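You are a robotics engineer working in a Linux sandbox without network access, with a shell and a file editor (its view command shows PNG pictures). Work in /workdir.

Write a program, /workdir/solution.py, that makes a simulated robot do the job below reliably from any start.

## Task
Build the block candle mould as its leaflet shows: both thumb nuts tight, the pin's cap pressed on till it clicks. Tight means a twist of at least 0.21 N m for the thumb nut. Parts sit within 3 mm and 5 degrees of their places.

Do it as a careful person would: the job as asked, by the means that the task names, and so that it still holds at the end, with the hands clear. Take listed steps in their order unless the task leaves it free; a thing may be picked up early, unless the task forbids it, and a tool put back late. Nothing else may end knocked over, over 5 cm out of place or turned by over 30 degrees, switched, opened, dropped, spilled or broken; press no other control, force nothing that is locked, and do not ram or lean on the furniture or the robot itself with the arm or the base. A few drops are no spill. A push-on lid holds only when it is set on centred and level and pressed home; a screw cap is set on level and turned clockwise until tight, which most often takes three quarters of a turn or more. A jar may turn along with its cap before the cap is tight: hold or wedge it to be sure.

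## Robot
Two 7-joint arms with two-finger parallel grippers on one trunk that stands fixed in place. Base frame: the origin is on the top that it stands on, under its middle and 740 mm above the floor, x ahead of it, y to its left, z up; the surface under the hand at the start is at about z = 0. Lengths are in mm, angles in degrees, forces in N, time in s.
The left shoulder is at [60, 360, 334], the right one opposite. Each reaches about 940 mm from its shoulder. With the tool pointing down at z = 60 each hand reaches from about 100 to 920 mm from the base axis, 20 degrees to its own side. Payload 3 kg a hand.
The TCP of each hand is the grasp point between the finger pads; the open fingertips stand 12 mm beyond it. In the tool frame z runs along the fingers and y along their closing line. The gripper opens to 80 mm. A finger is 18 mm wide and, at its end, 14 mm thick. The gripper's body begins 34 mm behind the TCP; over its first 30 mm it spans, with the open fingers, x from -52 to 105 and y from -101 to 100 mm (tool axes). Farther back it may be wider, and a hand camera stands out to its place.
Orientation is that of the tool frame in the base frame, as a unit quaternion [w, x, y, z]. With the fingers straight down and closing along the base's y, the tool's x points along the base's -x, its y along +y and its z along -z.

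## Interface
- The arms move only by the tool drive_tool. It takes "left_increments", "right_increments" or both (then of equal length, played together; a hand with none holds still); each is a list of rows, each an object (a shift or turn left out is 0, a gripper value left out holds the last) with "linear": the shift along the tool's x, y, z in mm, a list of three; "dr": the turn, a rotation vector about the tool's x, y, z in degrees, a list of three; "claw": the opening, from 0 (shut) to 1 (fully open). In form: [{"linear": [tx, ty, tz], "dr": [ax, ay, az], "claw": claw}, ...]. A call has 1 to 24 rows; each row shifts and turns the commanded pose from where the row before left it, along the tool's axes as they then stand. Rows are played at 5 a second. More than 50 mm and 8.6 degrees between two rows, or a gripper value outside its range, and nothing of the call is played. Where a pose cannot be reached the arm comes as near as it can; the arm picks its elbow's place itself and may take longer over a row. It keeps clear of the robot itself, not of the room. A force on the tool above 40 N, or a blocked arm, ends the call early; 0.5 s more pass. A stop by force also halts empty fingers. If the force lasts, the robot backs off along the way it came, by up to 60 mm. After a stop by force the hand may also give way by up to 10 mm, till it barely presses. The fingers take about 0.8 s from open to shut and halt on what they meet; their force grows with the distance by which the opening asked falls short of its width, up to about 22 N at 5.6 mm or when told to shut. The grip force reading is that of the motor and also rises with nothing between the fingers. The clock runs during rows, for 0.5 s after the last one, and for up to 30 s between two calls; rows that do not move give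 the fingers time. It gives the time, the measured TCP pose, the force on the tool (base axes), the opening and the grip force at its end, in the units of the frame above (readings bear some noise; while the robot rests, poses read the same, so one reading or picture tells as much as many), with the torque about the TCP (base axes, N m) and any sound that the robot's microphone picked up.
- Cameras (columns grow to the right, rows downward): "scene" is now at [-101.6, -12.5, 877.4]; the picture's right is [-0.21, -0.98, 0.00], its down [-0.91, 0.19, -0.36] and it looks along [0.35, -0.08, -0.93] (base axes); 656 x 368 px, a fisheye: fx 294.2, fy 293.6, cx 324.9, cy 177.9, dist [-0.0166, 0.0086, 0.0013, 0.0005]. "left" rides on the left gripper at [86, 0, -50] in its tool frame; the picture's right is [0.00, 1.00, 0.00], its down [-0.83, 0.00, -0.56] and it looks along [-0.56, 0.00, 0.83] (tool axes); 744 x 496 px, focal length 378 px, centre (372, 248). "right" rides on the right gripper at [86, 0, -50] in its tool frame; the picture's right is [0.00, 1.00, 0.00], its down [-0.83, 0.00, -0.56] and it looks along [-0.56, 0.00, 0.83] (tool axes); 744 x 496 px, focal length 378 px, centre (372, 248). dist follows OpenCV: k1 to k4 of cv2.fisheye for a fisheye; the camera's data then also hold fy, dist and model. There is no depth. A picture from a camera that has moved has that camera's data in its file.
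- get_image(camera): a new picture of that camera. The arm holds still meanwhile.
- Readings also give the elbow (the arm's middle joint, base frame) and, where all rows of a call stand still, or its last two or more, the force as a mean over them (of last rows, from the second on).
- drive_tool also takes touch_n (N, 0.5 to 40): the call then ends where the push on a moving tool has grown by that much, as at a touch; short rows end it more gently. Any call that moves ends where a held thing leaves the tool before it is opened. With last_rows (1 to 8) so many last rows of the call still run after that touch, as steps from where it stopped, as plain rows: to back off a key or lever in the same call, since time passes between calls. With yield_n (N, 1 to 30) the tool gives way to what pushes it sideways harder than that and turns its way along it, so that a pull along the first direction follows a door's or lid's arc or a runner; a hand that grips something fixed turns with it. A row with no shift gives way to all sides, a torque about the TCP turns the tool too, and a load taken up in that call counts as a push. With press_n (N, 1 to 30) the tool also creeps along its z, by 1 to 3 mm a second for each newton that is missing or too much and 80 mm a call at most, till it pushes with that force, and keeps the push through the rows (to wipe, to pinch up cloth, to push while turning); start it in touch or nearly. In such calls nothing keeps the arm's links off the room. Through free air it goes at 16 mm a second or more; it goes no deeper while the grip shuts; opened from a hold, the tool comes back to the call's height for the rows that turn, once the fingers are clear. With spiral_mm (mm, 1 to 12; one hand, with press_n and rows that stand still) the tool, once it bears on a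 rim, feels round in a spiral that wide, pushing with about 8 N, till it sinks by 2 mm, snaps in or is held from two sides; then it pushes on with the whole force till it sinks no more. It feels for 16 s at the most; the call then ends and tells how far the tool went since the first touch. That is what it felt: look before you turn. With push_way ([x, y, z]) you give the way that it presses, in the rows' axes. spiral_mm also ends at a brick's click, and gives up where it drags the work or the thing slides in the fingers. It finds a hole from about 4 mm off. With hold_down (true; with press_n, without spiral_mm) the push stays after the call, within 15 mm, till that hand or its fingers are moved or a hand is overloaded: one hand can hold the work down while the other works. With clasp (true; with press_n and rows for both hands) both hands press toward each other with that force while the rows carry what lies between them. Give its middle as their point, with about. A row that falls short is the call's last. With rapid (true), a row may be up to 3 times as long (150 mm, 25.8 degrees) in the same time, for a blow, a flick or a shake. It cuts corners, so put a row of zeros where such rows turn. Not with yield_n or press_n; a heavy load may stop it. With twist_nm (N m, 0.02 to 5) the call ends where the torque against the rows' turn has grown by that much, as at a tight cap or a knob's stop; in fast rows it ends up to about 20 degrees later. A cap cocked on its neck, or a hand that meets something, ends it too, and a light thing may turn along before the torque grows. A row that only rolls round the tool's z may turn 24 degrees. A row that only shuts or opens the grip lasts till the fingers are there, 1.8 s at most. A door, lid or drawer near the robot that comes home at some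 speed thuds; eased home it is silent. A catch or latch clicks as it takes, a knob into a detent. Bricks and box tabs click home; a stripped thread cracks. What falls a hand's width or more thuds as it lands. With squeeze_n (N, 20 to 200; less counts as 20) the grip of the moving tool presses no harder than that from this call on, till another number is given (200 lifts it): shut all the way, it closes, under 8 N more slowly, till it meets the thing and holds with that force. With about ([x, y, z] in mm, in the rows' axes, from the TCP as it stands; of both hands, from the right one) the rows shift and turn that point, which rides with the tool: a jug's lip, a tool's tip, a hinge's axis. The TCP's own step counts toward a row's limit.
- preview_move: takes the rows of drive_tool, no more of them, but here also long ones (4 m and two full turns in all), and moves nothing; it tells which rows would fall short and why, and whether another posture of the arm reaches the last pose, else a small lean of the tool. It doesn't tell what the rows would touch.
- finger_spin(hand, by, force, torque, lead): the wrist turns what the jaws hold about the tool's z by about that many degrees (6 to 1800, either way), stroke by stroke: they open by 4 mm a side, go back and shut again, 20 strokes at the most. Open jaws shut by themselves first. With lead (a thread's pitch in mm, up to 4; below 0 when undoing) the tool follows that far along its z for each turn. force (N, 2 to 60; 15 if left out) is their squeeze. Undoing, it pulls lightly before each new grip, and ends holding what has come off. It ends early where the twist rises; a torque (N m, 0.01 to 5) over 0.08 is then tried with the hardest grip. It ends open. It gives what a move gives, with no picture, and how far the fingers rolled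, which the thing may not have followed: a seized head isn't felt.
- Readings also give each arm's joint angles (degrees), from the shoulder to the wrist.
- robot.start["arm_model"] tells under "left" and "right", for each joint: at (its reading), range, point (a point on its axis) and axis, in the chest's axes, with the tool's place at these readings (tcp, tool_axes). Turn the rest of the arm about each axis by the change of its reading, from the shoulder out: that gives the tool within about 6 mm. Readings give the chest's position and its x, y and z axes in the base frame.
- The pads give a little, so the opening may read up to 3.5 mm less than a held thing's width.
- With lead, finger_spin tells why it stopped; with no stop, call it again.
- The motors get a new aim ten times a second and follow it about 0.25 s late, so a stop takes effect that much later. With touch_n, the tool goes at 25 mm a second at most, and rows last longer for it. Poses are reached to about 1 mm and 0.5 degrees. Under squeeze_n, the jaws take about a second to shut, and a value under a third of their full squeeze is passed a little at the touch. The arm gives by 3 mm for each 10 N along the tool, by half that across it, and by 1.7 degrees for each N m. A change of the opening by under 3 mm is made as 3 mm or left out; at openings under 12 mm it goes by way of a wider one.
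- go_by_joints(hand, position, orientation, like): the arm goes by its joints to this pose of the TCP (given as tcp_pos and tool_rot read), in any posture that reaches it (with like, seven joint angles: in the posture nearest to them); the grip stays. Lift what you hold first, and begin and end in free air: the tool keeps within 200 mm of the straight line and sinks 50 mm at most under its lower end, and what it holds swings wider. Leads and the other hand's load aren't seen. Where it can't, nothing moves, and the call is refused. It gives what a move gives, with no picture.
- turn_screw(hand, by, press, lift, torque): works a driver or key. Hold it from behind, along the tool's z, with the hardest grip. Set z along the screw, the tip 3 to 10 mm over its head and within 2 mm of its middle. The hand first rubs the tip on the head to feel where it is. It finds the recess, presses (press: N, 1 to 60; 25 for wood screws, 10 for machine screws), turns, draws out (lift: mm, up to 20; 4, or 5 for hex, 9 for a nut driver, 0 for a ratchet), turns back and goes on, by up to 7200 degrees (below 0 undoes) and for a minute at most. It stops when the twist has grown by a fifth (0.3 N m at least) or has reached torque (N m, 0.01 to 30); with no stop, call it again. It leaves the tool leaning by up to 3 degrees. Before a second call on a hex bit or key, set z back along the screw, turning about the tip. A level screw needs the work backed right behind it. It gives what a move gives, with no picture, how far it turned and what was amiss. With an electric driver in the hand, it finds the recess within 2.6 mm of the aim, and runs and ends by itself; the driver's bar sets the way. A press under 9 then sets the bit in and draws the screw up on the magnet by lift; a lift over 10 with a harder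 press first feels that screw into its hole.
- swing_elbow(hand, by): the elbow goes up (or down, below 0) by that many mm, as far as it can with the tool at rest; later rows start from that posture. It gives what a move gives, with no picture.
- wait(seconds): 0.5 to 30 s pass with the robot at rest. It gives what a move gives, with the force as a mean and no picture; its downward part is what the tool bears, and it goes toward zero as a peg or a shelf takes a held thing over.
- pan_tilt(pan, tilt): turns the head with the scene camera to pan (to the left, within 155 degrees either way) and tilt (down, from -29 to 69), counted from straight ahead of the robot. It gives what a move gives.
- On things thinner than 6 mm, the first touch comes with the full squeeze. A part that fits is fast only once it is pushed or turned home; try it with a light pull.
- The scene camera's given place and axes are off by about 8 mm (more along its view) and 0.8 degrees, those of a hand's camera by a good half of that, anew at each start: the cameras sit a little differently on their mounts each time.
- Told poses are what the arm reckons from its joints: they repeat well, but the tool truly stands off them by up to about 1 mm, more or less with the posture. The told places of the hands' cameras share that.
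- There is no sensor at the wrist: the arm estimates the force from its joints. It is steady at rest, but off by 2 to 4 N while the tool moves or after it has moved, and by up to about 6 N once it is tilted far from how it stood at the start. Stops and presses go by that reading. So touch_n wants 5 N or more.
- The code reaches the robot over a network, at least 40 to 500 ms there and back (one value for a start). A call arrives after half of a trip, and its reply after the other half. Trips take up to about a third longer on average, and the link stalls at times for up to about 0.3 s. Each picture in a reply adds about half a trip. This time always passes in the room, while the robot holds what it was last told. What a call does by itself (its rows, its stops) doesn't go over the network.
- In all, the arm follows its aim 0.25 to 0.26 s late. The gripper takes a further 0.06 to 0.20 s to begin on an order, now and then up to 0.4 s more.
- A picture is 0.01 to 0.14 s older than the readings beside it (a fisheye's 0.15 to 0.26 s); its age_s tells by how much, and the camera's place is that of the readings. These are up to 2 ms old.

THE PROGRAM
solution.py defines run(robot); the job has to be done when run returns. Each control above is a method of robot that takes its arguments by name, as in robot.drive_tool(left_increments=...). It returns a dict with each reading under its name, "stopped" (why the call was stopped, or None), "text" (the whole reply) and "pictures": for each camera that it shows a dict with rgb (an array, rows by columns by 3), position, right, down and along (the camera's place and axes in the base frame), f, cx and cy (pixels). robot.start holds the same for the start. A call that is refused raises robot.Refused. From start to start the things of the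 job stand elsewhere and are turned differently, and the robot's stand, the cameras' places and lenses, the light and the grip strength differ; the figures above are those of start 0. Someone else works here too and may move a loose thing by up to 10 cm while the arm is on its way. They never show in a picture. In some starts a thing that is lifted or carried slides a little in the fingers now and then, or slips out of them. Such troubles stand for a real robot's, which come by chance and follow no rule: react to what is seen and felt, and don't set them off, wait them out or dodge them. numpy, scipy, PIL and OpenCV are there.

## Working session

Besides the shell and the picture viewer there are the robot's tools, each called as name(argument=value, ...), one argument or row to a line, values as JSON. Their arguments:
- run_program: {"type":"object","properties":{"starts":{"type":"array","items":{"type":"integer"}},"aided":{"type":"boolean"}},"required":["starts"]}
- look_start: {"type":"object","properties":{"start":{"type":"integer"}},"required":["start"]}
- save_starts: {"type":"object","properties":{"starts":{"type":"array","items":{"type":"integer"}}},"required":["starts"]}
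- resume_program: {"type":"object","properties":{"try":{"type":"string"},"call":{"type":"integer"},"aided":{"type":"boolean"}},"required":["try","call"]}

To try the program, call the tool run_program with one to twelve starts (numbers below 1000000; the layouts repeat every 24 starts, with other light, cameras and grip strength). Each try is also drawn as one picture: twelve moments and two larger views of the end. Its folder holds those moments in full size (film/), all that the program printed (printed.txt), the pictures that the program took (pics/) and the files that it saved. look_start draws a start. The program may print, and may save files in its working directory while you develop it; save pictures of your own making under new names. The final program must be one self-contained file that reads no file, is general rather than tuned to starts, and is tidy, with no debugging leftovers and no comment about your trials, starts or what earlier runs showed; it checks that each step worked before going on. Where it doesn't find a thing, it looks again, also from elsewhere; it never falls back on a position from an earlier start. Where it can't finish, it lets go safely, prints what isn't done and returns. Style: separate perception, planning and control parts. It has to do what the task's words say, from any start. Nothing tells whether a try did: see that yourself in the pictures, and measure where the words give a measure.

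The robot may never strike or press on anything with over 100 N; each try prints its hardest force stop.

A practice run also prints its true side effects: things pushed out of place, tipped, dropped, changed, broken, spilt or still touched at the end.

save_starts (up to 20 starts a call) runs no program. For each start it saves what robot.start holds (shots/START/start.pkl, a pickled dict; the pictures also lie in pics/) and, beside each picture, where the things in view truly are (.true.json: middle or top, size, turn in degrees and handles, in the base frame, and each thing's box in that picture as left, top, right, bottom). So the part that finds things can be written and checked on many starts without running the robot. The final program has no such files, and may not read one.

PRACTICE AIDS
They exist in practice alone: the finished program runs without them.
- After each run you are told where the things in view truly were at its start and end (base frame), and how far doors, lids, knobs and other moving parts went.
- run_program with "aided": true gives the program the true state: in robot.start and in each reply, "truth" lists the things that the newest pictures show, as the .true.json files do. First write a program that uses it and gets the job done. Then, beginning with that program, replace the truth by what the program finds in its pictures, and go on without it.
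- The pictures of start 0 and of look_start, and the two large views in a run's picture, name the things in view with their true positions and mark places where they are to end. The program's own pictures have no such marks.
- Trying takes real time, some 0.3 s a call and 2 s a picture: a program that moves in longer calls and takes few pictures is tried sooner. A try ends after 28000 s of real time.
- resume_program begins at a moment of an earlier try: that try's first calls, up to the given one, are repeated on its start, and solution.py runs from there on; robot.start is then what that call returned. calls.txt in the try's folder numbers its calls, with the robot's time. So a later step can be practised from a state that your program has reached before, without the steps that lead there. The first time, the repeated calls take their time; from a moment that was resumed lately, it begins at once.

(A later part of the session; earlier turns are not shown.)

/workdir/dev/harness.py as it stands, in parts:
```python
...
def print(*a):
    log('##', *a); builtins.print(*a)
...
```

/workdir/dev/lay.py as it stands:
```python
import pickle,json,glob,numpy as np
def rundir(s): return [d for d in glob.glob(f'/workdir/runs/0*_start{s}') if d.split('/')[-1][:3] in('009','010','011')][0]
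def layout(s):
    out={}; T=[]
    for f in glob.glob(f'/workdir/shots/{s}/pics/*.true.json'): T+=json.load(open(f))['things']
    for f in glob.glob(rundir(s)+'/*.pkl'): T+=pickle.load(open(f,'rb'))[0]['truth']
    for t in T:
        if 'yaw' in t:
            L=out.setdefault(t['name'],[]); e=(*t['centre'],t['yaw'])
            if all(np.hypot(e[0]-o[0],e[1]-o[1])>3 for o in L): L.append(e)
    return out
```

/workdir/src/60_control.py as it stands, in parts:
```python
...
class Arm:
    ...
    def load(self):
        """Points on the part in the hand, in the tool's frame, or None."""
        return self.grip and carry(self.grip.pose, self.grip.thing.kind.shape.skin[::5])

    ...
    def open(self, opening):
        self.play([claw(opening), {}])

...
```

```bash
cd /workdir; cat dev/harness.py dev/mk.py dev/world.py dev/t_plan.py dev/t_hard.py dev/sub.py; bash dev/sum.sh 038
```

```text
# ---- dev harness ----
import pickle, base64, time, traceback, builtins, zlib
np.set_printoptions(linewidth=200, suppress=True, precision=2)
_LOG = open('log.txt', 'w'); _EV = []; _N = [RESUME_CALL]
KINDS = {k.name: k for k in (BASE, RACK, REST, LEAFLET, PAD, PIN, POST, FLUTED_WALL, SMOOTH_WALL, FRAME, BAR, NUT, CAP)}
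def log(*a):
    builtins.print(*a, file=_LOG, flush=True)
def print(*a):
    log('##', *a); builtins.print(*a)
_call = Link.call
class DevStop(Exception): pass
_T0 = time.time(); DEV_LIMIT = 7000
def _logged(self, name, **kw):
    if time.time() - _T0 > DEV_LIMIT: raise DevStop('dev time limit')
    try:
        r = _call(self, name, **kw)
    except Trouble as t:
        log('REFUSED', name, kw, t); raise
    _N[0] += 1
    side = kw.get('hand') or kw.get('camera') or ('left' if 'left_increments' in kw else 'right')
    if 'clock' in r:
        rows = kw.get(side + '_increments', [])
        opts = {k: v for k, v in kw.items() if 'increments' not in k and k not in ('position', 'orientation', 'like', 'hand')}
        T = tool_pose(r, side); tilt = as_step(T @ FINGERS_DOWN)
        log(_N[0], f"{r['clock']:.0f}s", name[:5], side[0], len(rows), opts or '', 'p', np.array(r[side + '_tcp_pos']), 'z', T[:2, 2].round(3), 'F', np.array(r[side + '_wrist_force']), 'M', np.array(r[side + '_ft_torque']),
            'w', r[side + '_gripper_width'], np.round(r[side + '_joint angles']).astype(int) if len(rows) > 6 or name[0] == 'g' else '', r['stopped'] or '', ' | '.join(l for l in r['text'].split('\n') if not l.startswith(('left_', 'right_', 'clock', 'chest', 'head', 'truth', 'left joints', 'right joints')))[:400])
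    elif name == 'get_image':
        log(_N[0], 'image', side)
    else:
        log(_N[0], name, r['text'][:200])
    _TRUTH.extend((_N[0], t) for t in r.get('truth', []))
    return r
_TRUTH = []
Link.call = _logged
_init = View.__init__
def _numbered(v, *a):
    _init(v, *a); v.number = _N[0]
    cv2.imwrite(f'v{v.number}.png', v.rgb[:, :, ::-1].astype(np.uint8))
View.__init__ = _numbered
_track = track
def track(views, shape, pose, slack, blockers, pivot=None):
    seen = _track(views, shape, pose, slack, blockers, pivot)
    name = next((k.name for k in KINDS.values() if k.shape is shape), '?')
    log('   track', len(_EV), name, [v.number for v in views], 'd', as_step(inverse(pose) @ seen.pose).round(2), 'z', round(seen.pose[2, 3], 1), 'sup', round(seen.support, 2), seen.points)
    _EV.append(dict(name=name, views=[(v.number, (v.focal, *(v.centre + 0.5)), v.tool, v.mount, v.opening) for v in views], prior=pose, slack=slack, pivot=pivot, pose=seen.pose, support=seen.support, blockers=list(blockers), fronts=[v.in_front for v in views]))
    return seen
def checkpoint(b, tag):
    things = b.scene.things
    if b.grip or b.pilot.route or b.upset: return
    if isinstance(tag, Seat):
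        if not tag.part: return
        tag = ('t' if tag.fast else '') + str(b.seats.index(tag))
    st = dict(things=[(t.kind.name, t.place, None if t.on is None else things.index(t.on)) for t in things],
              arms={s: (a.mount, a.calibrated) for s, a in b.arms.items()}, working=b.pilot.working.side, start=b._start, call=_N[0],
              room=b.scene.table._room.astype(np.uint8), strangers=b.scene.strangers.astype(np.int16),
              seats=[(things.index(s.part) if s.part else None, s.fast) for s in b.seats])
    pickle.dump(st, open(f'cp_{tag}.pkl', 'wb')); log('=== checkpoint', tag, 'call', _N[0])
def run(robot):
    st = pickle.loads(zlib.decompress(base64.b64decode(RESUME))) if RESUME else None
    start = st['start'] if st else {k: v for k, v in robot.start.items()}
    b = Builder(robot, start)
    b._start = {k: v for k, v in start.items() if k not in ('pictures', 'truth')}
    b._start['pictures'] = {c: {k: v for k, v in p.items() if k != 'rgb'} for c, p in start['pictures'].items()}
    t0 = time.process_time()
    try:
        if st:
            if 'clock' not in robot.start: b.link.call('wait', seconds=0.5)
            b.scene.things = [Thing(KINDS[n], p) for n, p, _ in st['things']]
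            for t, (_, _, on) in zip(b.scene.things, st['things']): t.on = None if on is None else b.scene.things[on]
            for s, (m, c) in st['arms'].items(): b.arms[s].mount, b.arms[s].calibrated = m, c
            b.pilot.working = b.arms[st['working']]
            b.scene.table = Table.__new__(Table); b.scene.table._room = st['room'].astype(float)
            b.scene.strangers = st.get('strangers', b.scene.strangers).astype(float)
            base = b.scene.all_of(BASE)[0]; b.seats = leaflet_steps(base)
            for seat, (k, tight) in zip(b.seats, st.get('seats', [])): seat.part, seat.fast = None if k is None else b.scene.things[k], tight
            if 'seats' not in st:
                for seat in b.seats: seat.part = next((t for t in b.scene.all_of(seat.kind) if t.on is base and apart(t.pose, seat.pose) < 8), None)
            for seat in b.seats:
                if seat.part and seat.kind is PIN: seat.part.put(seat.pose, base)
        try:
            dev_main(b, st)
        except (Impasse, Trouble) as reason:
            print(f'Giving up: {reason}.')
        b.wind_up()
    except Exception:
        log(traceback.format_exc()); print(traceback.format_exc()[-400:])
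    finally:
        pickle.dump(dict(ev=_EV, truth=_TRUTH), open('events.pkl', 'wb')); log('cpu', time.process_time() - t0)
"""mk.py main_file [run_dir checkpoint_tag] : builds a dev solution.py"""
import sys,glob,pickle,base64,zlib
src=''.join(open(f).read() for f in sorted(glob.glob('/workdir/src/*.py')))
res,call='',0
if len(sys.argv)>2:
    raw=open(f'{sys.argv[2]}/cp_{sys.argv[3]}.pkl','rb').read(); res=base64.b64encode(zlib.compress(raw)).decode(); call=pickle.loads(raw)['call']; print('resume',sys.argv[2].split('/')[-1],'call',call)
open('/workdir/solution.py','w').write(src+f'\n\nRESUME={res!r}\nRESUME_CALL={call}\n'+open('/workdir/dev/harness.py').read()+open(sys.argv[1]).read())
exec(open('/workdir/dev/env.py').read())
LL=pickle.load(open('/workdir/dev/layouts.pkl','rb'))
def world(s):
    L=LL[s]; S=Scene(); st=pickle.load(open(f'/workdir/shots/{s}/start.pkl','rb'))
    M={h:ArmModel(st['arm_model'][h],np.array(st['chest position'])) for h in('left','right')}
    for n,k in {'mould base':BASE,'top frame':FRAME,'centring bar':BAR,'mould pad':PAD,'thumb nut':NUT,'pin cap':CAP}.items():
        for e in L[n]: S.things.append(Thing(k,upright(*e[:2],0,e[3])@k.rest))
    for e in L['mould leaflet']+L.get('puzzle leaflet',[(L['mould leaflet'][0][0],L['mould leaflet'][0][1]+560,0,-90)]): S.things.append(Thing(LEAFLET,upright(*e[:2],0,e[3])@shift(y=-96)@LEAFLET.rest))
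    P=np.array(L['corner post']); rack=Thing(RACK,upright(*P[:,:2].mean(0),0,P[0,3])@shift(26.5,-78.5)); S.things.append(rack)
    for i,sl in enumerate(rack_slots(rack)):
        if i<5 or i in(5,7,10,12): S.things.append(Thing(sl.kind,sl.place,rack))
    S.table=Table([mkview(pickle.load(open(rundir(s)+f'/{o}.pkl','rb'))[0]) for o in('o1','o2')])
    return S,Planner(S,M)
def pitch_of(hold): return round(np.degrees(np.arcsin(np.clip(-hold.pose[2,0],-1,1))))
KINDS = {k.name: k for k in (BASE, RACK, REST, LEAFLET, PAD, PIN, POST, FLUTED_WALL, SMOOTH_WALL, FRAME, BAR, NUT, CAP)}
def fromcp(d,tag):
    st=pickle.load(open(glob.glob(f'/workdir/runs/{d}*')[0]+f'/cp_{tag}.pkl','rb')); S=Scene(); s0=st['start']
    S.things=[Thing(KINDS[n],p) for n,p,_ in st['things']]
    for t,(_,_,on) in zip(S.things,st['things']): t.on=None if on is None else S.things[on]
    S.table=Table.__new__(Table); S.table._room=st['room'].astype(float)
    return S,Planner(S,{h:ArmModel(s0['arm_model'][h],np.array(s0['chest position'])) for h in('left','right')})
exec(open('/workdir/dev/world.py').read())
import os; LIM=float(os.environ.get("LIM",999))
def show(m): return f'{m.bring.side[0]}{-pitch_of(m.hold) or ""}'+(f'd{m.drop}' if m.drop else '')+f'({m.cost:.0f})'
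def acc(P,*a):
    try: r=P.access(*a); return f'{r[1].side[0]}{-pitch_of(r[0])}({r[1].cost:.0f})'
    except Trouble: return 'NONE'
for s in map(int,sys.argv[1:]):
    S,P=world(s); base=S.all_of(BASE)[0]; row=f'{s:2d}'; t=time.time(); steps=leaflet_steps(base)
    step=next((x for x in P.elbow_room(base) if np.linalg.norm(x)<LIM and acc(P,base,base.pose,BASE.holds,lambda w:between(w,shift(*x)@w,10))!="NONE"),None)
    if step is not None: row+=f' slide {step.round()} '+acc(P,base,base.pose,BASE.holds,lambda w:between(w,shift(*step)@w,10)); base.put(shift(*step)@base.pose)
    for kind in (NUT,CAP):
        seats=[x for x in steps if x.kind is kind]; filled=steps[:steps.index(seats[0])]
        for th in S.all_of(kind):
            if not P.direct(th,seats,None,filled):
                m=P.relay(th,seats,None,filled); row+=f' early {kind.name}:'+(show(m) if m else 'NONE')
                if m: th.put(m.seat.pose@m.twin)
    for seat in steps:
        ths=[x for x in S.all_of(seat.kind) if x.on is not base]; row+=f' {seat.kind.name[:2]}:'
        for k in range(3):
            m=P.move(ths[:1] if seat.kind is POST else ths,[seat])
            if not m: row+='NONE'; th=ths[0]; break
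            row+=show(m); th=m.thing
            if m.seat is seat: break
            th.put(m.seat.pose@m.twin,m.seat.on); row+='>'
        th.place,th.on=seat.place,base
        if seat.kind is NUT:
            row+="+"+acc(P,th,shift(z=-THREAD)@seat.pose,NUT.holds,lambda w:stroke_poses(seat.pose,w)[1:])
        if seat.kind is CAP: row+='+'+acc(P,th,seat.pose,CAP_PUSHES)
    print(row,round(time.time()-t),flush=True)
exec(open('/workdir/dev/world.py').read())
def detail(P,r):
    m=P.models[r.side]; way=between(r.gate,r.above,20)+between(r.above,r.lifted,10)+between(r.lifted,r.work,10)
    q=m.follow(r.posture[None],way)[:,0]; g=P.gaps(r.side,q,P.scene.clutter())
    return f'{r.side[0]} cost {r.cost:.1f} gaps {g.min(axis=0).round()} slack {m.slack(q).min().round()} bow {(r.above-r.lifted)[:3,3].round()} tilt {tilt_of(inverse(r.above)@r.lifted):.0f} gate z {r.gate[2,3]:.0f} q {q[-1].round()}'
CASES=((15,PAD,0,(42,-14,0)),(18,NUT,0,0),(18,NUT,1,0),(4,NUT,1,(42,-14,0)),(12,PAD,0,0),(10,PAD,0,0),(21,PAD,0,0),(7,PAD,0,0))
if sys.argv[0].endswith('t_hard.py'):
  for s,k,i,st in [CASES[int(a)] for a in sys.argv[1:]]:
    S,P=world(s); th=S.all_of(k)[i]; b=S.all_of(BASE)[0]; t=time.time()
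    if st: b.put(shift(*st)@b.pose)
    steps=leaflet_steps(b); seats=[x for x in steps if x.kind is k]
    m=P.relay(th,seats,None,steps[:steps.index(seats[0])])
    print(s,k.name,th.pose[:2,3].round(),m and (round(m.cost,1),-pitch_of(m.hold),detail(P,m.fetch)),round(time.time()-t),flush=True)
def sub(f,a,b):
    import glob
    f=glob.glob(f'/workdir/src/{f}*')[0]
    s=open(f).read(); assert s.count(a)==1,(f,a,s.count(a)); open(f,'w').write(s.replace(a,b))
== 038_start48
A:r28 MOVED base[1.4 0.3 0.2 0.0 0.1 -1.6] pad:r(7)>None pad:r30(3) pin:l(2) SLID[-2.8 0.1 0.7 -0.0 1.1 -0.0] pin:l(2) post:r(2) post:r12(3) post:l(3) post:l(2) flut:ld17(4) flut:ld17(3) smoo:r12d17(2) MOVED smooth wall[-0.1 1.1 -2.4 0.0 0.1 0.2] smoo:ld17(4) fram:r(2) bar:l(2) nut:r12(2) A:l0 nut:r25(6) A:l0 cap:l(2) MOVED cap[-0.2 0.4 2.3 -0.6 -0.6 -0.0] sits[-0.8 -0.5 2.3 -0.6 -0.6 -0.0] A:l0 {The mould is built.} {cpu 328.956710983}
== 038_start50
pad:r30(4) pad:r29d1(0) pin:r(0) post:r(1) post:r(0) post:r(1) SLID[-1.7 -0.0 0.7 0.0 0.9 -0.0] post:r(1) flut:rd17(1) flut:rd17(1) SLID[-0.3 -0.3 3.4 -0.0 -0.1 0.1] smoo:rd17(1) MOVED smooth wall[-0.1 1.8 -2.8 0.1 0.1 -0.1] smoo:rd17(1) MOVED smooth wall[1.1 -0.5 -4.2 -0.1 -0.8 0.2] MOVED smooth wall[-0.9 -1.5 -2.1 -1.1 0.5 0.2] SLID[-1.1 -0.3 1.2 -0.0 2.1 -0.0] smoo:rd17(1) fram:r(1) bar:l(2) SLID[-0.4 0.2 1.5 0.0 1.5 0.2] nut:r12(2) {Trouble: the base is not seen where it should be.} <SEEK base [385.1 -111.9 -0.4 0.1 -0. 91.3] 0.63 None [0.21, 0.36, 0.63, 0.63]> {The base is 1 mm from its last place, tilted by 0 degrees.} nut:r12(1) A:r0 nut:l(2) {Trouble: the left hand was stopped: stopped in row 5 (left hand): the held thing left the tool; the command} {The nut is no longer in the fingers.} <SEEK nut [172.6 -91.3 12.9 -179.8 0. -0.2] 0.96 None [0.34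, 0.35, 0.96, 0.96]> {The nut is 31 mm from its last place, tilted by 180 degrees.} {Trouble: neither arm has a way to take the nut to its place.} {Trouble: neither arm has a way to take the nut to its place.} {Trouble: neither arm has a way to take the nut to its place.} {Giving up: one step has failed too often.} {Not done: the nut is not in its place, the cap is not in its place.} {cpu 975.2534322949999}
== 038_start56
pad:r30(4) pin:r(1) post:r(1) post:r(1) post:r(1) post:r(1) post:l(2) flut:rd17(1) flut:rd17(3) smoo:rd17(1) MOVED smooth wall[0.5 -2.5 -3.8 -1.6 -0.5 -0.1] SLID[-1.3 -0.1 1.3 -0.5 1.8 0.0] smoo:rd17(1) smoo:r12d17(3) MOVED smooth wall[-0.2 1.8 -2.2 0.9 -0.1 -0.1] SLID[-1.6 0.1 1.1 0.4 1.1 -0.2] smoo:r12d17(2) fram:r(1) bar:l(4) nut:r12(2) A:l0 nut:l(3) REF nut:l(4) REF nut:l(4) REF nut:l12(4) A:r0 cap:r(1) {The mould is built.} {cpu 255.908195318}
== 038_start57
pad:r30(5) pin:r(0) {Trouble: the right arm was stopped: stopped (right hand): the held thing left the tool; the commanded pose } {The pin is no longer in the fingers.} <SEEK pin [325.9 27.3 8.7 92.6 -7.4 -7.1] 0.62 None [0.51, 0.54, 0.55, 0.62]> {The pin is 50 mm from its last place, tilted by 93 degrees.} pin:r69(1) SLID[-0.9 0.1 0.9 -0.0 2.4 -0.0] pin:r67(0) SLID[1.3 -0.0 -0.5 0.1 2.3 0.2] SLID[-3.3 -0.0 1.7 -0.0 0.7 -0.1] dn-1.7 post:r(0) p6.0 SPIRAL[0.8 1.6 -12.9 0.6 0.3 0.0] {Trouble: the post is held up at the mouth of its place.} SLID[0.5 -0.2 6.7 1.2 1.2 0.1] SLID[-1.6 0.2 7.4 -0.6 -5.9 0.1] post:r5(0) post:r(0) post:r(0) post:r(1) flut:rd17(1) flut:rd17(1) SLID[0.3 0.1 4.9 -0.1 -0.6 -0.1] smoo:rd17(1) MOVED smooth wall[1.1 0.3 -2.0 -0.2 -0.7 -0.3] smoo:rd17(1) MOVED smooth wall[-0.1 -1.4 -2.3 -0.9 0.1 -0.3] smoo:rd17(1) fram:r(0) SLID[-0.6 -0.1 0.8 0.4 -4.4 0.5] dn11.7 {Trouble: the frame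 stopped 12 mm above its place.} SLID[0.4 -0.2 0.4 -0.3 -4.8 -0.1] fram:r9(0) bar:r12(2) nut:r(1) A:r0 nut:l25(6) A:r0 cap:r12(4) {The mould is built.} {cpu 547.3347070780001}
== 038_start60
pad:l18(17)>None pad:r30(3) SLID[-0.7 -0.0 -0.1 0.1 1.6 0.1] SLID[1.2 -0.1 0.4 -0.1 -4.9 -0.1] p4.1 SPIRAL[0.1 -0.1 0.2 0.8 0.5 0.0] pin:r(1) post:r(1) post:r(1) {Trouble: there is no free way for the right arm.} post:r(1) {Trouble: the right hand was stopped: stopped in row 4 (right hand): the held thing left the tool; the comma} {The post is no longer in the fingers.} <SEEK post [313.1 -82.3 4.3 -0.2 -0.1 -89.9] 0.68 rack [0.68, 0.68, 0.68, 0.69]> {The post is 1 mm from its last place, tilted by 0 degrees.} post:r(1) SLID[-3.5 0.1 6.6 -0.1 3.7 0.2] SLID[2.3 -0.0 4.5 -0.0 -3.0 0.1] post:l(2) post:l(3) p3.2 SPIRAL[-1.5 -0.0 1.2 -0.3 -0.7 0.1] flut:rd17(2) flut:rd17(2) MOVED post[-2.2 0.6 -4.6 0.0 0.6 0.1] SLID[-0.6 0.0 -1.7 0.1 0.8 0.0] smoo:rd17(2) SLID[-1.0 -0.1 3.4 -0.2 0.2 -0.0] smoo:ld17(3) MOVED smooth wall[0.1 1.3 -2.1 0.2 -0.0 0.2] SLID[-0.4 -0.0 7.1 -0.1 0.3 0.0] fram:r(1) dn11.3 {Trouble: the frame stopped 11 mm above its place.} fram:r(0) SLID[-0.3 0.1 1.4 0.3 -4.0 0.0] dn7.8 {Trouble: the frame stopped 8 mm above its place.} SLID[0.2 0.2 -0.1 1.1 -3.7 -0.0] fram:r8(1) SLID[0.4 -0.1 0.8 -0.3 -2.5 0.1] bar:r12(2) nut:r25(3) A:r0 nut:l(2) A:r12 cap:r12(2) {The mould is built.} {cpu 498.294974769}
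== 038_start63
A:r28 {Trouble: neither arm has a way to take the pad to its place.} <SEEK cap [327.3 -23.2 13.4 177. 0. 6.9] 0.4 None [0.37, 0.38, 0.39, 0.4]> <SEEK cap [513.7 29. 25.8 40.3 41.4 83.7] 0.74 None [0.48, 0.48, 0.53, 0.74]> {The cap is 279 mm from its last place, tilted by 52 degrees.} {Trouble: neither arm has a way to take the pad to its place.} {Trouble: neither arm has a way to take the pad to its place.} {Giving up: one step has failed too often.} {Not done: the pad is not in its place, the pin is not in its place, the post is not in its place, the post } {cpu 339.37991694199997}
== 038_start66
nut:l12(14)>None REF nut:l12(14)>None REF nut:l12(15)>None REF nut:l12(16)>None REF nut:l12(16)>None REF nut:l12(17)>None REF nut:l12(17)>None REF nut:l12(18)>None REF nut:l12(19)>None {Trouble: there is no free way for the left arm.} nut:l12(19)>None REF nut:l12(20)>None {Trouble: there is no free way for the left arm.} nut:l12(21)>None {Trouble: there is no free way for the left arm.} nut:l12(23)>None {Trouble: there is no free way for the left arm.} nut:l12(24)>None {Trouble: there is no free way for the left arm.} nut:l12(25)>None REF nut:l12(26)>None REF pad:r30(3) pin:r(1) post:r12(3) post:r(1) post:r(1) post:l(2) flut:rd17(1) flut:r1d22(2) flut:r12d17(3) smoo:rd17(2) MOVED smooth wall[0.8 -2.9 -4.5 -1.4 -0.8 0.2] SLID[-1.1 0.1 0.6 0.2 1.5 -0.1] smoo:rd17(2) smoo:rd17(3) fram:r(1) bar:r(2) nut:l12(6) REF nut:l12(6) REF nut:l12(7) REF nut:l12(8) REF nut:l12(8) REF nut:l12(9) REF nut:r38(9) dn1.7 A:l0 {Trouble: neither arm has a way to take the nut to its place.} {Trouble: neither arm has a way to take the nut to its place.} {Trouble: neither arm has a way to take the nut to its place.} {Giving up: one step has failed too often.} {Not done: the nut is not in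 its place, the cap is not in its place.} {cpu 2088.346529708}
== 038_start69
pad:r46(14)>None pad:r30(4) pin:r12(2) post:r25(4) post:r(1) post:r(1) post:l(2) SLID[-1.8 0.8 0.8 -0.1 0.0 0.3] flut:r12d17(2) SLID[-1.8 -0.1 4.0 -0.1 0.5 -0.0] flut:r25d22(4) SLID[-3.0 -0.1 6.4 -0.2 -0.3 0.1] smoo:r25d17(4) smoo:ld17(4) fram:r(1) {Trouble: the right hand was stopped: stopped in row 5 (right hand): the held thing left the tool; the comma} {The frame is no longer in the fingers.} <SEEK frame [432.2 -643.3 12.3 -0.2 -0.5 90.1] 0.88 None [0.23, 0.46, 0.48, 0.88]> {The frame is 37 mm from its last place, tilted by 0 degrees.} fram:r(1) {Trouble: the right hand was stopped: stopped in row 6 (right hand): the held thing left the tool; the comma} {The frame is no longer in the fingers.} <SEEK frame [432.3 -645.6 12.2 0.7 -0.4 -89.7] 0.89 None [0.2, 0.3, 0.49, 0.89]> {The frame is 59 mm from its last place, tilted by 0 degrees.} fram:r(1) SLID[-0.5 -0.1 0.5 -0.1 -1.7 -0.3] bar:r(2) nut:r38(4) A:l0 nut:r(1) SLID[1.1 -0.1 2.7 -0.0 0.9 -0.0] A:r0 cap:r12(3) {The mould is built.} {cpu 902.597462258}
```

```bash
cd /workdir; python3 - <<'E'
import pickle, numpy as np
L=pickle.load(open('dev/layouts.pkl','rb'))
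print(type(L), len(L))
k=list(L.keys())[0] if isinstance(L,dict) else 0
print(str(L[k])[:2500])
E
ls runs | tail -30; du -sh runs
```

```text
<class 'dict'> 24
{'mould base': [(145.0, -137.0, 69.0, -6.0)], 'mould pad': [(361.0, -83.0, 7.0, 97.0)], 'corner post': [(461.0, 119.0, 55.0, -88.0), (462.0, 69.0, 55.0, -88.0), (411.0, 117.0, 55.0, -88.0), (412.0, 67.0, 55.0, -88.0)], 'fluted mould wall': [(362.0, 90.0, 48.0, -88.0), (324.0, 89.0, 48.0, -88.0)], 'smooth mould wall': [(286.0, 87.0, 48.0, -88.0), (248.0, 86.0, 48.0, -88.0)], 'top frame': [(395.0, -331.0, 17.0, -77.0)], 'centring bar': [(310.0, -351.0, 16.0, -77.0)], 'thumb nut': [(325.0, -185.0, 7.0, 170.0), (226.0, -461.0, 7.0, -147.0)], 'white interlocking candle': [(405.0, 198.0, 17.0, -85.0)], 'brown interlocking candle': [(405.0, 290.0, 17.0, -96.0)], 'wick pin': [(439.0, 16.0, 64.0, 92.0)], 'pin cap': [(430.0, -67.0, 8.0, 29.0)], 'mould leaflet': [(634.0, -180.0, 133.0, -88.0)]}
031_start2
032_start2
033_start24
033_start25
033_start27
033_start29
034_start26
034_start31
034_start32
034_start34
034_start36
034_start37
034_start44
034_start46
035_start0
035_start3
035_start7
036_start44
037_start28
037_start31
037_start34
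037_start44
038_start48
038_start50
038_start56
038_start57
038_start60
038_start63
038_start66
038_start69
5.0G	runs
```

```bash
cd /workdir; grep -n "MOVE \|MOVED\|SLID\|sits\|down\|probe" runs/038_start56/log.txt | sed -n 28,75p | cut -c1-200
```

```text
512:  sits [-0.15  0.01 -0.06 -0.05 -0.06 -0.12]
514:MOVE fluted wall right at [ 0.  0. 83.] lean 0 drop 17 cost 1.3 to [276.99 -80.88  19.89] base
565:  SLID [-0.42  0.03  0.35 -0.19 -0.29 -0.  ]
583:  probe short 0.6
585:  down -1.2
596:  sits [-0.16 -0.17  0.05 -0.26 -0.14  0.  ]
598:MOVE fluted wall right at [ 0.  0. 83.] lean 0 drop 17 cost 2.7 to [ 278.87 -152.84   20.93] base
667:  probe short 0.8
669:  down -1.1
679:  sits [0.19 0.44 0.11 0.28 0.08 0.38]
681:MOVE smooth wall right at [ 0.  0. 83.] lean 0 drop 17 cost 1.3 to [ 314.43 -116.1    21.03] base
691:  MOVED smooth wall [ 0.49 -2.54 -3.83 -1.55 -0.5  -0.13]
711:  SLID [-1.32 -0.09  1.28 -0.48  1.75  0.02]
712:MOVE smooth wall right at [ 0.1   1.49 83.86] lean 0 drop 17 cost 1.3 to [ 314.43 -116.1    21.03] base
748:  probe short -0.5
750:  down 0.8
760:  sits [-0.09 -0.24  0.04  0.27  0.01  0.17]
762:MOVE smooth wall right at [ 0.    0.   84.61] lean 12 drop 17 cost 3.0 to [ 242.42 -118.03   20.76] base
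772:  MOVED smooth wall [-0.21  1.76 -2.21  0.86 -0.07 -0.06]
792:  SLID [-1.6   0.06  1.06  0.44  1.11 -0.16]
793:MOVE smooth wall right at [ 0.06 -1.93 85.84] lean 12 drop 17 cost 1.5 to [ 242.42 -118.03   20.76] base
831:  probe short 0.2
833:  down -0.0
844:  sits [0.57 0.06 0.05 0.14 0.1  0.15]
846:MOVE frame right at [-17. -38.  13.] lean 0 drop 0 cost 1.1 to [ 278.65 -116.87  106.26] base
907:  probe short -0.4
909:  down -0.4
919:  sits [-0.33 -0.34 -0.34 -0.24  0.68 -0.09]
921:MOVE bar left at [-14.   0.  13.] lean 0 drop 0 cost 3.6 to [ 278.77 -116.65  117.22] base
965:  SLID [ 0.02 -0.31  0.22  0.06 -0.3  -0.03]
982:  SLID [ 0.14 -0.09 -0.27  0.02  0.52 -0.06]
993:  probe short -0.2
996:  probe short 0.0
999:  down -0.1
1008:  sits [ 0.63 -0.1   0.43  0.   -0.01 -0.19]
1010:MOVE nut right at [ 0.    0.   16.61] lean 12 drop 0 cost 2.4 to [ 280.6  -195.92  131.25] base
1060:  probe short -0.1
1062:  down 0.1
1071:  sits [-0.17 -0.15  0.02  0.07  0.04  0.  ]
1226:MOVE nut left at [ 0.  0. 15.] lean 0 drop 0 cost 3.2 to [275.96 -39.02 130.99] base
1231:## Trouble: the left arm would fall short on its way down.
1232:MOVE nut left at [ 0.  0. 15.] lean 0 drop 0 cost 3.9 to [275.96 -39.02 130.99] base
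1237:## Trouble: the left arm would fall short on its way down.
1238:MOVE nut left at [ 0.  0. 15.] lean 0 drop 0 cost 4.5 to [275.96 -39.02 130.99] base
1243:## Trouble: the left arm would fall short on its way down.
1244:MOVE nut left at [ 0.    0.   16.61] lean 12 drop 0 cost 4.3 to [275.96 -39.02 130.99] base
1297:  probe short -0.2
1299:  down -0.9
```

```bash
cd /workdir; cat dev/ev.py dev/env.py; cat dev/lg.sh
```

```text
exec(open('/workdir/dev/env.py').read())
KINDS = {k.name: k for k in (BASE, RACK, REST, LEAFLET, PAD, PIN, POST, FLUTED_WALL, SMOOTH_WALL, FRAME, BAR, NUT, CAP)}
def rd(x): return x if '/' in x else sorted(glob.glob(f'/workdir/runs/{x}*'))[0]
def events(d): return pickle.load(open(rd(d)+'/events.pkl','rb'))['ev']
def evview(d,v):
    n,k,tool,mount,op=v
    if isinstance(k,str):
        f=sorted(glob.glob(f'{rd(d)}/pics/*_{k}.png'))[(n-3)//3][:-4]; j=json.load(open(f+'.json')); j['rgb']=cv2.imread(f+'.png')[:,:,::-1]
    else: j=dict(f=k[0],cx=k[1],cy=k[2],rgb=cv2.imread(f'{rd(d)}/v{n}.png')[:,:,::-1])
    return View(j,tool,mount,op)
if __name__=='__main__' and sys.argv[0].endswith('ev.py'):
    import os; os.system('rm -f /workdir/tmp/m.png')
    # ev.py run scale half  ids(a+b)...
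    d=sys.argv[1]; E=events(d); sc=float(sys.argv[2]); h=int(sys.argv[3]); ims=[]
    for a in sys.argv[4:]:
        es=[E[int(i)] for i in a.split('+')]; v=evview(d,es[0]['views'][-1]); e=es[-1]
        c=e['pose'][:3,3] if e['pivot'] is None else e['pivot'][:3,3]
        ims.append(draw(v,[(KINDS[x['name']].shape,x['pose']) for x in es],sc,(c,h) if h else None,e['blockers'] if len(es)==1 else ()))
    grid(ims,min(len(ims),max(1,int(1600//ims[0].shape[1]))))
import glob,pickle,time,json,sys
for f in sorted(glob.glob('/workdir/src/*.py')): exec(compile(open(f).read(),f,'exec'))
exec(open('/workdir/dev/lay.py').read())
np.set_printoptions(linewidth=200,suppress=True,precision=2)
def cam_of(p):
    T=np.eye(4); T[:3,:3]=Rotation.from_matrix(np.c_[p['right'],p['down'],p['along']]).as_matrix(); T[:3,3]=p['position']; return T
NOM=shift(86,0,-50); NOM[:3,:3]=np.array([[0,1,0],[-.829,0,-.559],[-.559,0,.829]]).T
def mkview(r,corr=np.zeros(6),opening=80):
    p=list(r['pictures'].values())[0]; return View(p,cam_of(p)@inverse(NOM),NOM@nudge(corr),opening)
def draw(view,items,scale=1,crop=None,blockers=(),gain=1.2):
    """items: (shape,pose); crop=(world point, half size px)"""
    if crop is None: M=np.array([[scale,0,(scale-1)/2],[0,scale,(scale-1)/2]],float); size=(int(744*scale),int(496*scale))
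    else:
        c=view.pixels(np.array(crop[0],float)); h=crop[1]; M=np.array([[scale,0,-(c[0]-h)*scale],[0,scale,-(c[1]-h)*scale]]); size=(int(2*h*scale),)*2
    im=cv2.warpAffine(np.clip(view.rgb[:,:,::-1]*gain,0,255).astype(np.uint8),M,size,flags=cv2.INTER_CUBIC)
    for (sh,pose),col in zip(items,itertools.cycle([(0,0,255),(0,255,0),(255,0,0),(0,255,255),(255,0,255)])):
        P,_=view.outline(sh,pose,blockers)
        for p in view.pixels(carry(pose,P))@M[:,:2].T+M[:,2]: cv2.circle(im,(int(p[0]*16),int(p[1]*16)),12,col,-1,cv2.LINE_AA,4)
    return np.ascontiguousarray(im[::-1,::-1])
def grid(ims,cols,out='/workdir/tmp/m.png'):
    h=max(i.shape[0] for i in ims); w=max(i.shape[1] for i in ims)
    ims=[cv2.copyMakeBorder(i,0,h-i.shape[0],0,w-i.shape[1],0) for i in ims]; ims+=[ims[0]*0]*(-len(ims)%cols)
    cv2.imwrite(out,np.vstack([np.hstack(ims[i:i+cols]) for i in range(0,len(ims),cols)]))
def log(*a): pass
#!/bin/bash
# lg.sh run from_pattern count : compact log
f=$(ls -d /workdir/runs/$1* | head -1)/log.txt
n=$(grep -n -m1 -E "$2" $f | cut -d: -f1)
sed -n "$n,\$p" $f | grep -v -E "${4:-image|previ|go_by}" | head -$3 | sed -E 's/ +/ /g; s/ z \[[^]]*\]//; s/ M \[[^]]*\]//; s/ [0-9]+s drive//; s/; the commanded pose is now the measured one//; s/\[ ?(-?[0-9]+ ){6}-?[0-9]+\]//' | cut -c1-150
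```

```bash
cd /workdir; sed -n 681,760p runs/038_start56/log.txt | grep -v "image\|previ" | sed -E 's/ +/ /g' | cut -c1-170
```

```text
MOVE smooth wall right at [ 0. 0. 83.] lean 0 drop 17 cost 1.3 to [ 314.43 -116.1 21.03] base
386 650s drive r 2 p [ 278.4 -153.2 330. ] z [0. 0.] F [ 0.3 0.5 -1. ] M [-0.11 -0.05 0.01] w 76.9 
387 653s go_by r 0 p [230.3 -13.1 393.3] z [-0.06 0.09] F [ 0.2 0.3 -1.1] M [-0.04 0.01 -0.02] w 76.9 [ 35 -35 22 141 19 71 -86] 
388 654s go_by r 0 p [153.1 144.7 330.1] z [-0. -0.] F [-1.3 -1.1 -0.2] M [ 0.05 -0.17 0.04] w 76.9 [ 76 -6 4 125 1 60 -90] 
389 655s drive r 1 p [153.1 144.6 330. ] z [-0. 0.] F [-1.3 -1.1 -0.2] M [ 0.04 -0.19 0.05] w 76.9 
 track 228 rack [391] d [-0.03 -0.52 0.34 -0. -0. -0.06] z 0.3 sup 1.0 64
 track 229 fluted wall [391] d [ 0.17 0.33 -0.13 -0.34 -0.09 -0.12] z 5.2 sup 0.69 74
 track 230 fluted wall [391] d [ 0.49 -2.54 -3.83 -1.55 -0.5 -0.13] z 1.5 sup 0.94 72
 MOVED smooth wall [ 0.49 -2.54 -3.83 -1.55 -0.5 -0.13]
392 660s drive r 17 p [154.3 144.3 149.3] z [ 0. -0.] F [ 0.8 -0.1 0.2] M [ 0.02 0.09 -0.02] w 76.9 [ 74 11 6 135 -2 34 -88] 
 track 231 rack [391, 393] d [-0.11 -0.52 0.03 0. 0. -0.13] z 0.0 sup 0.98 127
 track 232 fluted wall [391, 393] d [-0.18 0.29 -0.29 -0.33 0.13 -0.06] z 4.7 sup 0.8 146
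 track 233 fluted wall [391, 393] d [-0.47 0.02 -0.83 -0.37 0.41 0.12] z 4.2 sup 0.85 144
394 664s drive r 5 p [154.1 143.1 112.2] z [-0. -0.] F [-2.1 0.1 0.5] M [-0.01 -0.17 -0.01] w 76.9 
 track 234 rack [391, 393, 395] d [ 0.01 -0.56 0.05 0.01 -0. -0.15] z 0.1 sup 0.94 188
 track 235 fluted wall [391, 393, 395] d [-0.16 0.29 -0.27 -0.33 -0.15 0.12] z 4.8 sup 0.71 219
 track 236 fluted wall [391, 393, 395] d [-0.36 0.24 -1.13 0.04 0.22 0.09] z 3.9 sup 0.74 216
396 670s drive r 8 {'touch_n': 9} p [153.5 144.7 87.3] z [-0. 0.01] F [-1.2 0.8 0.3] M [-0.13 -0.08 0.03] w 76.9 [ 76 20 4 135 -2 25 -88] 
397 671s drive r 2 p [153.5 144.7 87.3] z [-0. 0.01] F [-1.1 0.8 0.4] M [-0.11 -0.11 0.02] w 60.1 
 gripped 60.1
398 673s drive r 6 p [153.9 144.7 113.3] z [-0. 0.01] F [-1.5 -0.1 -2.7] M [ 0.08 -0.17 -0.05] w 60.1 
399 674s drive r 5 p [152.6 144.1 153.3] z [-0. -0.] F [-1.2 0.9 -1.4] M [-0.12 -0.11 0. ] w 60.1 
400 677s drive r 10 p [151.4 144.5 329.1] z [0.01 0. ] F [ 0. 0.3 -2.1] M [-0.07 0.05 -0.02] w 60.1 [ 73 -6 7 126 0 60 -90] 
 track 237 fluted wall [401] d [ 0.89 0.09 -0.19 0. -0.91 -0.26] z 246.3 sup 0.61 74
 track 238 fluted wall [401] d [ 0.59 1.23 -1.28 1.75 -0.48 -0.04] z 245.2 sup 0.95 75
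 SLID [-1.32 -0.09 1.28 -0.48 1.75 0.02]
MOVE smooth wall right at [ 0.1 1.49 83.86] lean 0 drop 17 cost 1.3 to [ 314.43 -116.1 21.03] base
402 680s go_by r 0 p [247. 14.7 383.2] z [-0.05 0.08] F [-0.1 1.4 -1.5] M [-0.11 0.03 0.05] w 60.1 [ 32 -29 26 138 19 68 -130] 
403 681s go_by r 0 p [ 316. -116.2 329.3] z [-0.01 0.01] F [-1. 0.9 -0.5] M [-0.11 -0.2 0.03] w 60.1 [ -9 -50 45 150 36 74 -168] 
404 682s drive r 1 p [ 315.9 -115.9 329.5] z [-0.01 0.01] F [-1.1 1.1 -0.3] M [-0.12 -0.2 0.03] w 60.1 
 track 239 fluted wall [406] d [ 0.03 0.03 0.06 0.02 -0.07 0.03] z 245.7 sup 0.89 74
 track 240 fluted wall [406] d [ 0.04 0.08 0.09 0.07 -0.08 0.01] z 245.7 sup 0.91 75
 track 241 base [406] d [ 0.24 0.6 -0.29 0.02 0.01 -0.03] z -0.3 sup 0.94 467
 track 242 post [406] d [ 0.15 -0.01 -0.08 0.07 0.13 0.24] z 6.6 sup 0.93 169
 track 243 post [406] d [-0.21 0.16 -0.04 -0.05 -0.03 -0.1 ] z 6.6 sup 0.87 169
407 685s drive r 8 p [ 316.4 -116.4 247.1] z [0. 0.01] F [0.1 0.6 0.8] M [-0.01 0.03 0.05] w 60.1 [ -9 -45 54 158 42 60 -170] 
 track 244 fluted wall [408] d [ 0.04 -0.01 0.03 0.02 -0.04 0.05] z 163.3 sup 0.87 75
 track 245 fluted wall [408] d [ 0.04 0.01 -0.08 0.19 -0.01 0.03] z 163.2 sup 0.85 75
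 track 246 base [406, 408] d [ 0.22 0.44 -0.4 0.05 0.03 -0.03] z -0.4 sup 0.94 907
 track 247 post [406, 408] d [ 0.07 0.15 -0.29 0.06 0.09 0.29] z 6.3 sup 0.92 339
 track 248 post [406, 408] d [-0.17 0.27 -0.17 -0.09 -0.06 -0.29] z 6.4 sup 0.9 336
409 688s drive r 8 p [ 315.5 -116.3 205.1] z [-0.01 0.01] F [-0.2 -0.7 -1.5] M [0.05 0.02 0.06] w 60.1 [ -11 -39 60 160 45 52 -171] 
 track 249 fluted wall [410] d [-0.04 -0.06 -0.02 -0.01 0.11 -0.05] z 121.2 sup 0.84 75
 track 250 fluted wall [410] d [ 0.03 -0.08 -0.1 0.08 -0.01 0.04] z 121.1 sup 0.8 75
 track 251 base [406, 408, 410] d [ 0.15 0.52 -0.3 0.07 0.05 -0.03] z -0.3 sup 0.9 1327
 track 252 post [406, 408, 410] d [ 0.01 0.26 -0.04 0.14 0.12 0.5 ] z 6.7 sup 0.91 514
 track 253 post [406, 408, 410] d [-0.13 0.28 0.03 -0.06 -0.1 -0.41] z 6.7 sup 0.91 499
411 690s drive r 3 p [ 315.6 -116.1 196.6] z [-0.01 0.01] F [-0.3 0.6 -0.5] M [-0.05 -0.02 -0.09] w 60.1 
 track 254 fluted wall [412] d [ 0.12 -0.01 -0. 0.01 -0.13 0.16] z 112.7 sup 0.82 74
 track 255 fluted wall [412] d [ 0.03 0.02 -0.08 0.16 -0. 0.1 ] z 112.7 sup 0.85 75
 track 256 base [408, 410, 412] d [ 0.07 0.45 -0.21 0.08 0.06 -0.05] z -0.2 sup 0.89 1276
 track 257 post [408, 410, 412] d [ 0.05 0.27 -0.11 0.11 0.06 0.48] z 6.7 sup 0.93 521
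 track 258 post [408, 410, 412] d [-0.09 0.39 0.03 -0.03 -0.11 -0.54] z 6.7 sup 0.92 487
413 693s drive r 4 p [ 315.3 -115.7 192.1] z [0. 0.] F [-0.3 1.2 0. ] M [-0.09 0. 0.02] w 60.1 
414 694s drive r 5 p [ 315.6 -116.9 192.2] z [-0. 0.01] F [-0.7 -0.3 0.3] M [ 0.05 -0.01 -0.03] w 60.1 
415 696s drive r 5 p [ 315.4 -116.2 192.5] z [-0. 0.01] F [-0.8 1. -1.2] M [-0.15 -0.08 0.16] w 60.1 
416 697s drive r 4 p [ 315.4 -116.1 185.6] z [-0. 0.01] F [-0.8 0.5 -0.2] M [-0.1 -0.01 0.06] w 60.1 
 probe short -0.5
417 702s drive r 22 {'touch_n': 7} p [ 315. -116. 122.4] z [-0. 0.01] F [-0.7 0.5 0.5] M [-0.04 0.01 0.06] w 60.1 [ -26 -21 81 162 47 30 -171] 
 down 0.8
418 704s drive r 2 p [ 314.9 -116. 122.3] z [-0. 0.01] F [-0.8 0.5 0.7] M [-0.03 0.01 0.05] w 69.1 
419 707s drive r 16 p [ 315.3 -115.6 205.6] z [-0. 0.01] F [-0.6 -0.9 -0.1] M [ 0.14 -0.1 0.04] w 69.1 [ -11 -39 60 160 45 52 -171] 
420 709s drive r 5 p [ 315.4 -116.1 247.6] z [-0. 0.01] F [-0.2 -0.8 1.2] M [ 0.04 -0.02 0.01] w 69.1 
422 711s drive r 6 p [ 316.7 -116.4 329.6] z [-0. 0.01] F [-0.7 -0.5 -1.1] M [ 0.07 -0.11 -0.08] w 69.1 
 track 259 base [423, 421] d [-0.01 0.17 -0.26 0.04 0.02 -0.06] z -0.3 sup 0.95 860
 track 260 fluted wall [423, 421] d [-0.03 -0.5 0.04 0.27 0.01 -0.12] z 20.8 sup 0.79 100
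 track 261 fluted wall [423, 421] d [-1.97 -0.77 1.07 0.35 1.46 0.18] z 21.8 sup 0.81 98
 sits [-0.09 -0.24 0.04 0.27 0.01 0.17]
```

```bash
cd /workdir; python3 dev/ev.py 038_start56 2.5 100 229 230 232 233 237 238
```

```text
(no output)
```

View /workdir/tmp/m.png

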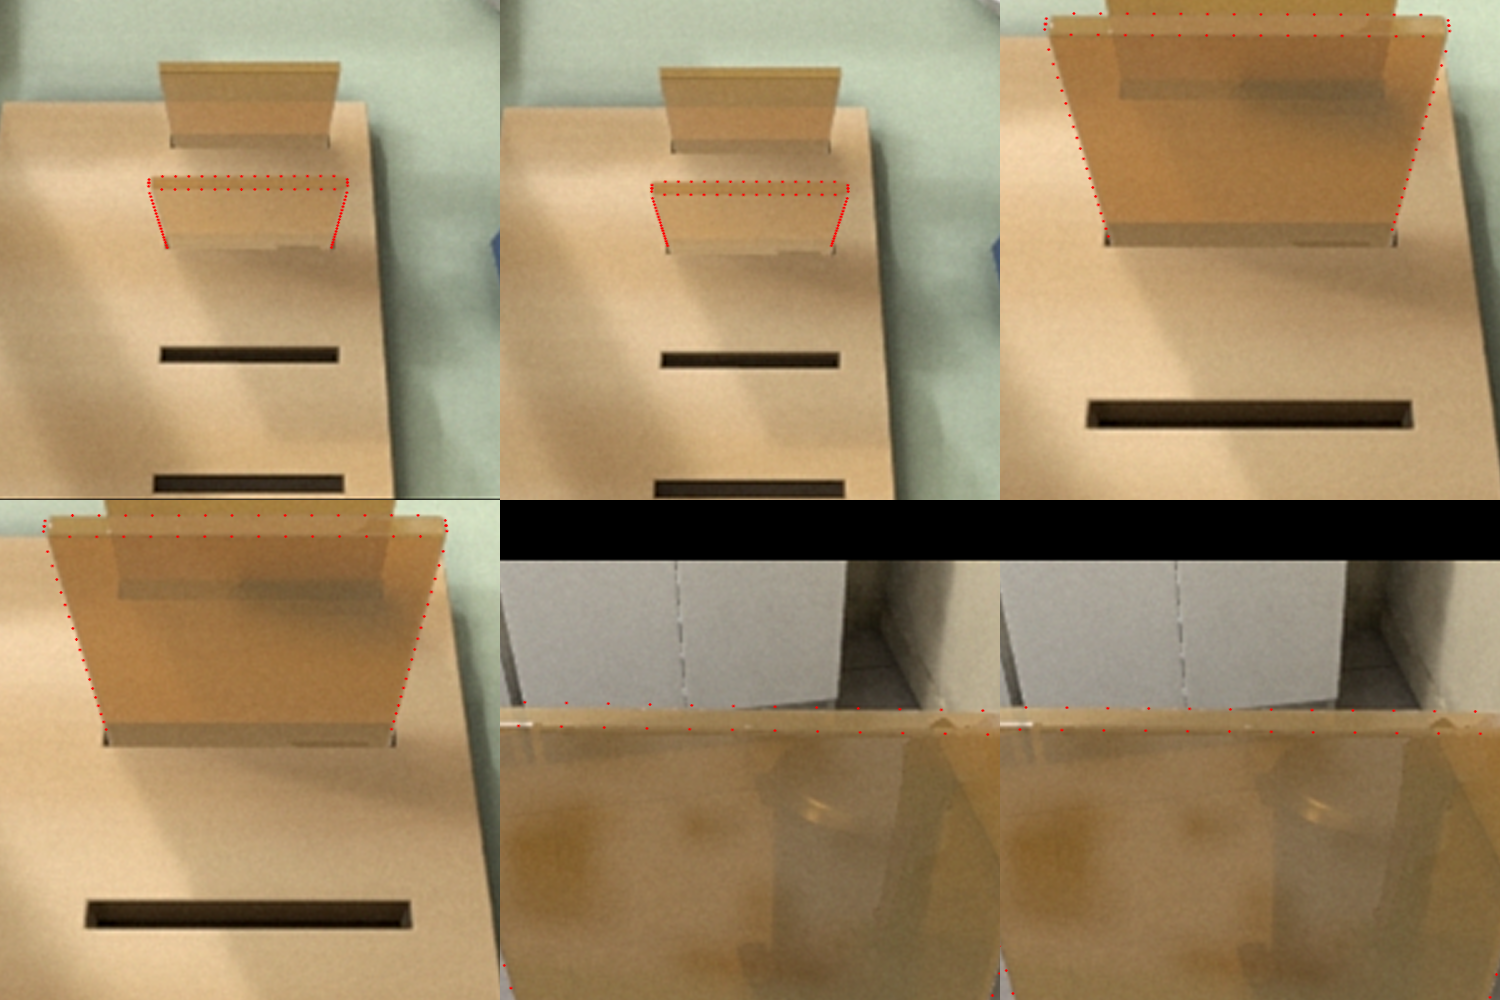

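```bash
cd /workdir; python3 - <<'E'
import json,glob
for f in sorted(glob.glob('shots/2/pics/*scene*.true.json'))[:1]:
    d=json.load(open(f))
    for t in (d if isinstance(d,list) else d.get('things',d)):
        print(t)
E
for r in runs/038_*; do grep -A40 "^MOVE .*wall" $r/log.txt | grep "^MOVE\|gripped" | awk '{ if ($1=="MOVE") printf "%s:", $2; else printf "%s ", $2}'; echo; done
```

```text
{'name': 'mould base', 'centre': [385.0, -112.0, 69.0], 'size': [190.0, 112.0, 138.0], 'yaw': 91.0, 'tilt': 0, 'foot_top_z': [0.0, 138.0], 'box': [295, 203, 356, 247]}
{'name': 'mould pad', 'centre': [167.0, -217.0, 7.0], 'size': [46.0, 46.0, 14.0], 'yaw': -82.0, 'tilt': 0, 'foot_top_z': [0.0, 14.0], 'box': [361, 271, 381, 290]}
{'name': 'corner post', 'centre': [456.0, 151.0, 55.0], 'size': [18.0, 18.0, 100.0], 'yaw': -86.0, 'tilt': 0, 'foot_top_z': [5.0, 105.0], 'box': [238, 203, 250, 221]}
{'name': 'corner post', 'centre': [460.0, 101.0, 55.0], 'size': [18.0, 18.0, 100.0], 'yaw': -86.0, 'tilt': 0, 'foot_top_z': [5.0, 105.0], 'box': [253, 200, 263, 219]}
{'name': 'corner post', 'centre': [406.0, 147.0, 55.0], 'size': [18.0, 18.0, 100.0], 'yaw': -86.0, 'tilt': 0, 'foot_top_z': [5.0, 105.0], 'box': [240, 216, 251, 234]}
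{'name': 'corner post', 'centre': [410.0, 97.0, 55.0], 'size': [18.0, 18.0, 100.0], 'yaw': -86.0, 'tilt': 0, 'foot_top_z': [5.0, 105.0], 'box': [254, 212, 266, 232]}
{'name': 'fluted mould wall', 'centre': [359.0, 118.0, 48.0], 'size': [61.0, 4.0, 86.0], 'yaw': -86.0, 'tilt': 0, 'foot_top_z': [5.0, 91.0], 'box': [244, 230, 266, 245]}
{'name': 'fluted mould wall', 'centre': [321.0, 115.0, 48.0], 'size': [61.0, 4.0, 86.0], 'yaw': -86.0, 'tilt': 0, 'foot_top_z': [5.0, 91.0], 'box': [246, 241, 269, 256]}
{'name': 'smooth mould wall', 'centre': [283.0, 112.0, 48.0], 'size': [61.0, 4.0, 86.0], 'yaw': -86.0, 'tilt': 0, 'foot_top_z': [5.0, 91.0], 'box': [247, 252, 271, 267]}
{'name': 'smooth mould wall', 'centre': [245.0, 110.0, 48.0], 'size': [61.0, 4.0, 86.0], 'yaw': -86.0, 'tilt': 0, 'foot_top_z': [5.0, 91.0], 'box': [249, 264, 273, 277]}
{'name': 'top frame', 'centre': [393.0, -332.0, 17.0], 'size': [180.0, 94.0, 10.0], 'yaw': -80.0, 'tilt': 0, 'foot_top_z': [12.0, 22.0], 'box': [361, 198, 409, 230]}
{'name': 'centring bar', 'centre': [306.0, -347.0, 16.0], 'size': [180.0, 18.0, 8.0], 'yaw': -80.0, 'tilt': 0, 'foot_top_z': [12.0, 20.0], 'box': [372, 223, 420, 247]}
{'name': 'thumb nut', 'centre': [156.0, -146.0, 7.0], 'size': [28.0, 28.0, 14.0], 'yaw': -146.0, 'tilt': 0, 'foot_top_z': [0.0, 14.0], 'box': [345, 284, 354, 294]}
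{'name': 'thumb nut', 'centre': [284.0, -118.0, 7.0], 'size': [28.0, 28.0, 14.0], 'yaw': -96.0, 'tilt': 0, 'foot_top_z': [0.0, 14.0], 'box': [327, 250, 336, 258]}
{'name': 'mould leaflet', 'centre': [628.0, -55.0, 133.0], 'size': [420.0, 193.0, 265.0], 'yaw': -92.0, 'tilt': 0, 'foot_top_z': [0.0, 265.0], 'box': [230, 109, 358, 203]}
{'name': 'light switch rocker', 'centre': [785.0, -250.0, 453.0], 'handles': [[785.0, -250.0, 433.0]], 'moves': 'turns', 'axis': [0.0, -1.0, 0.0], 'pivot': [786.0, -250.0, 453.0], 'now': 7.0, 'shut_open': [-7.0, 7.0], 'box': [337, 38, 352, 54]}
fluted:60.1 fluted:60.1 smooth:60.1 smooth:60.1 
fluted:59.8 fluted:59.8 smooth:59.8 smooth:59.8 smooth:
fluted:60.1 fluted:60.1 smooth:60.1 smooth:smooth:60.1 smooth:
fluted:60.1 fluted:60.1 smooth:60.1 smooth:60.1 smooth:
fluted:59.8 fluted:59.8 smooth:59.8 smooth:59.8 

fluted:60.0 fluted:fluted:60.0 smooth:60.0 smooth:smooth:60.0 
fluted:59.8 fluted:59.8 smooth:59.8 smooth:59.8 
```

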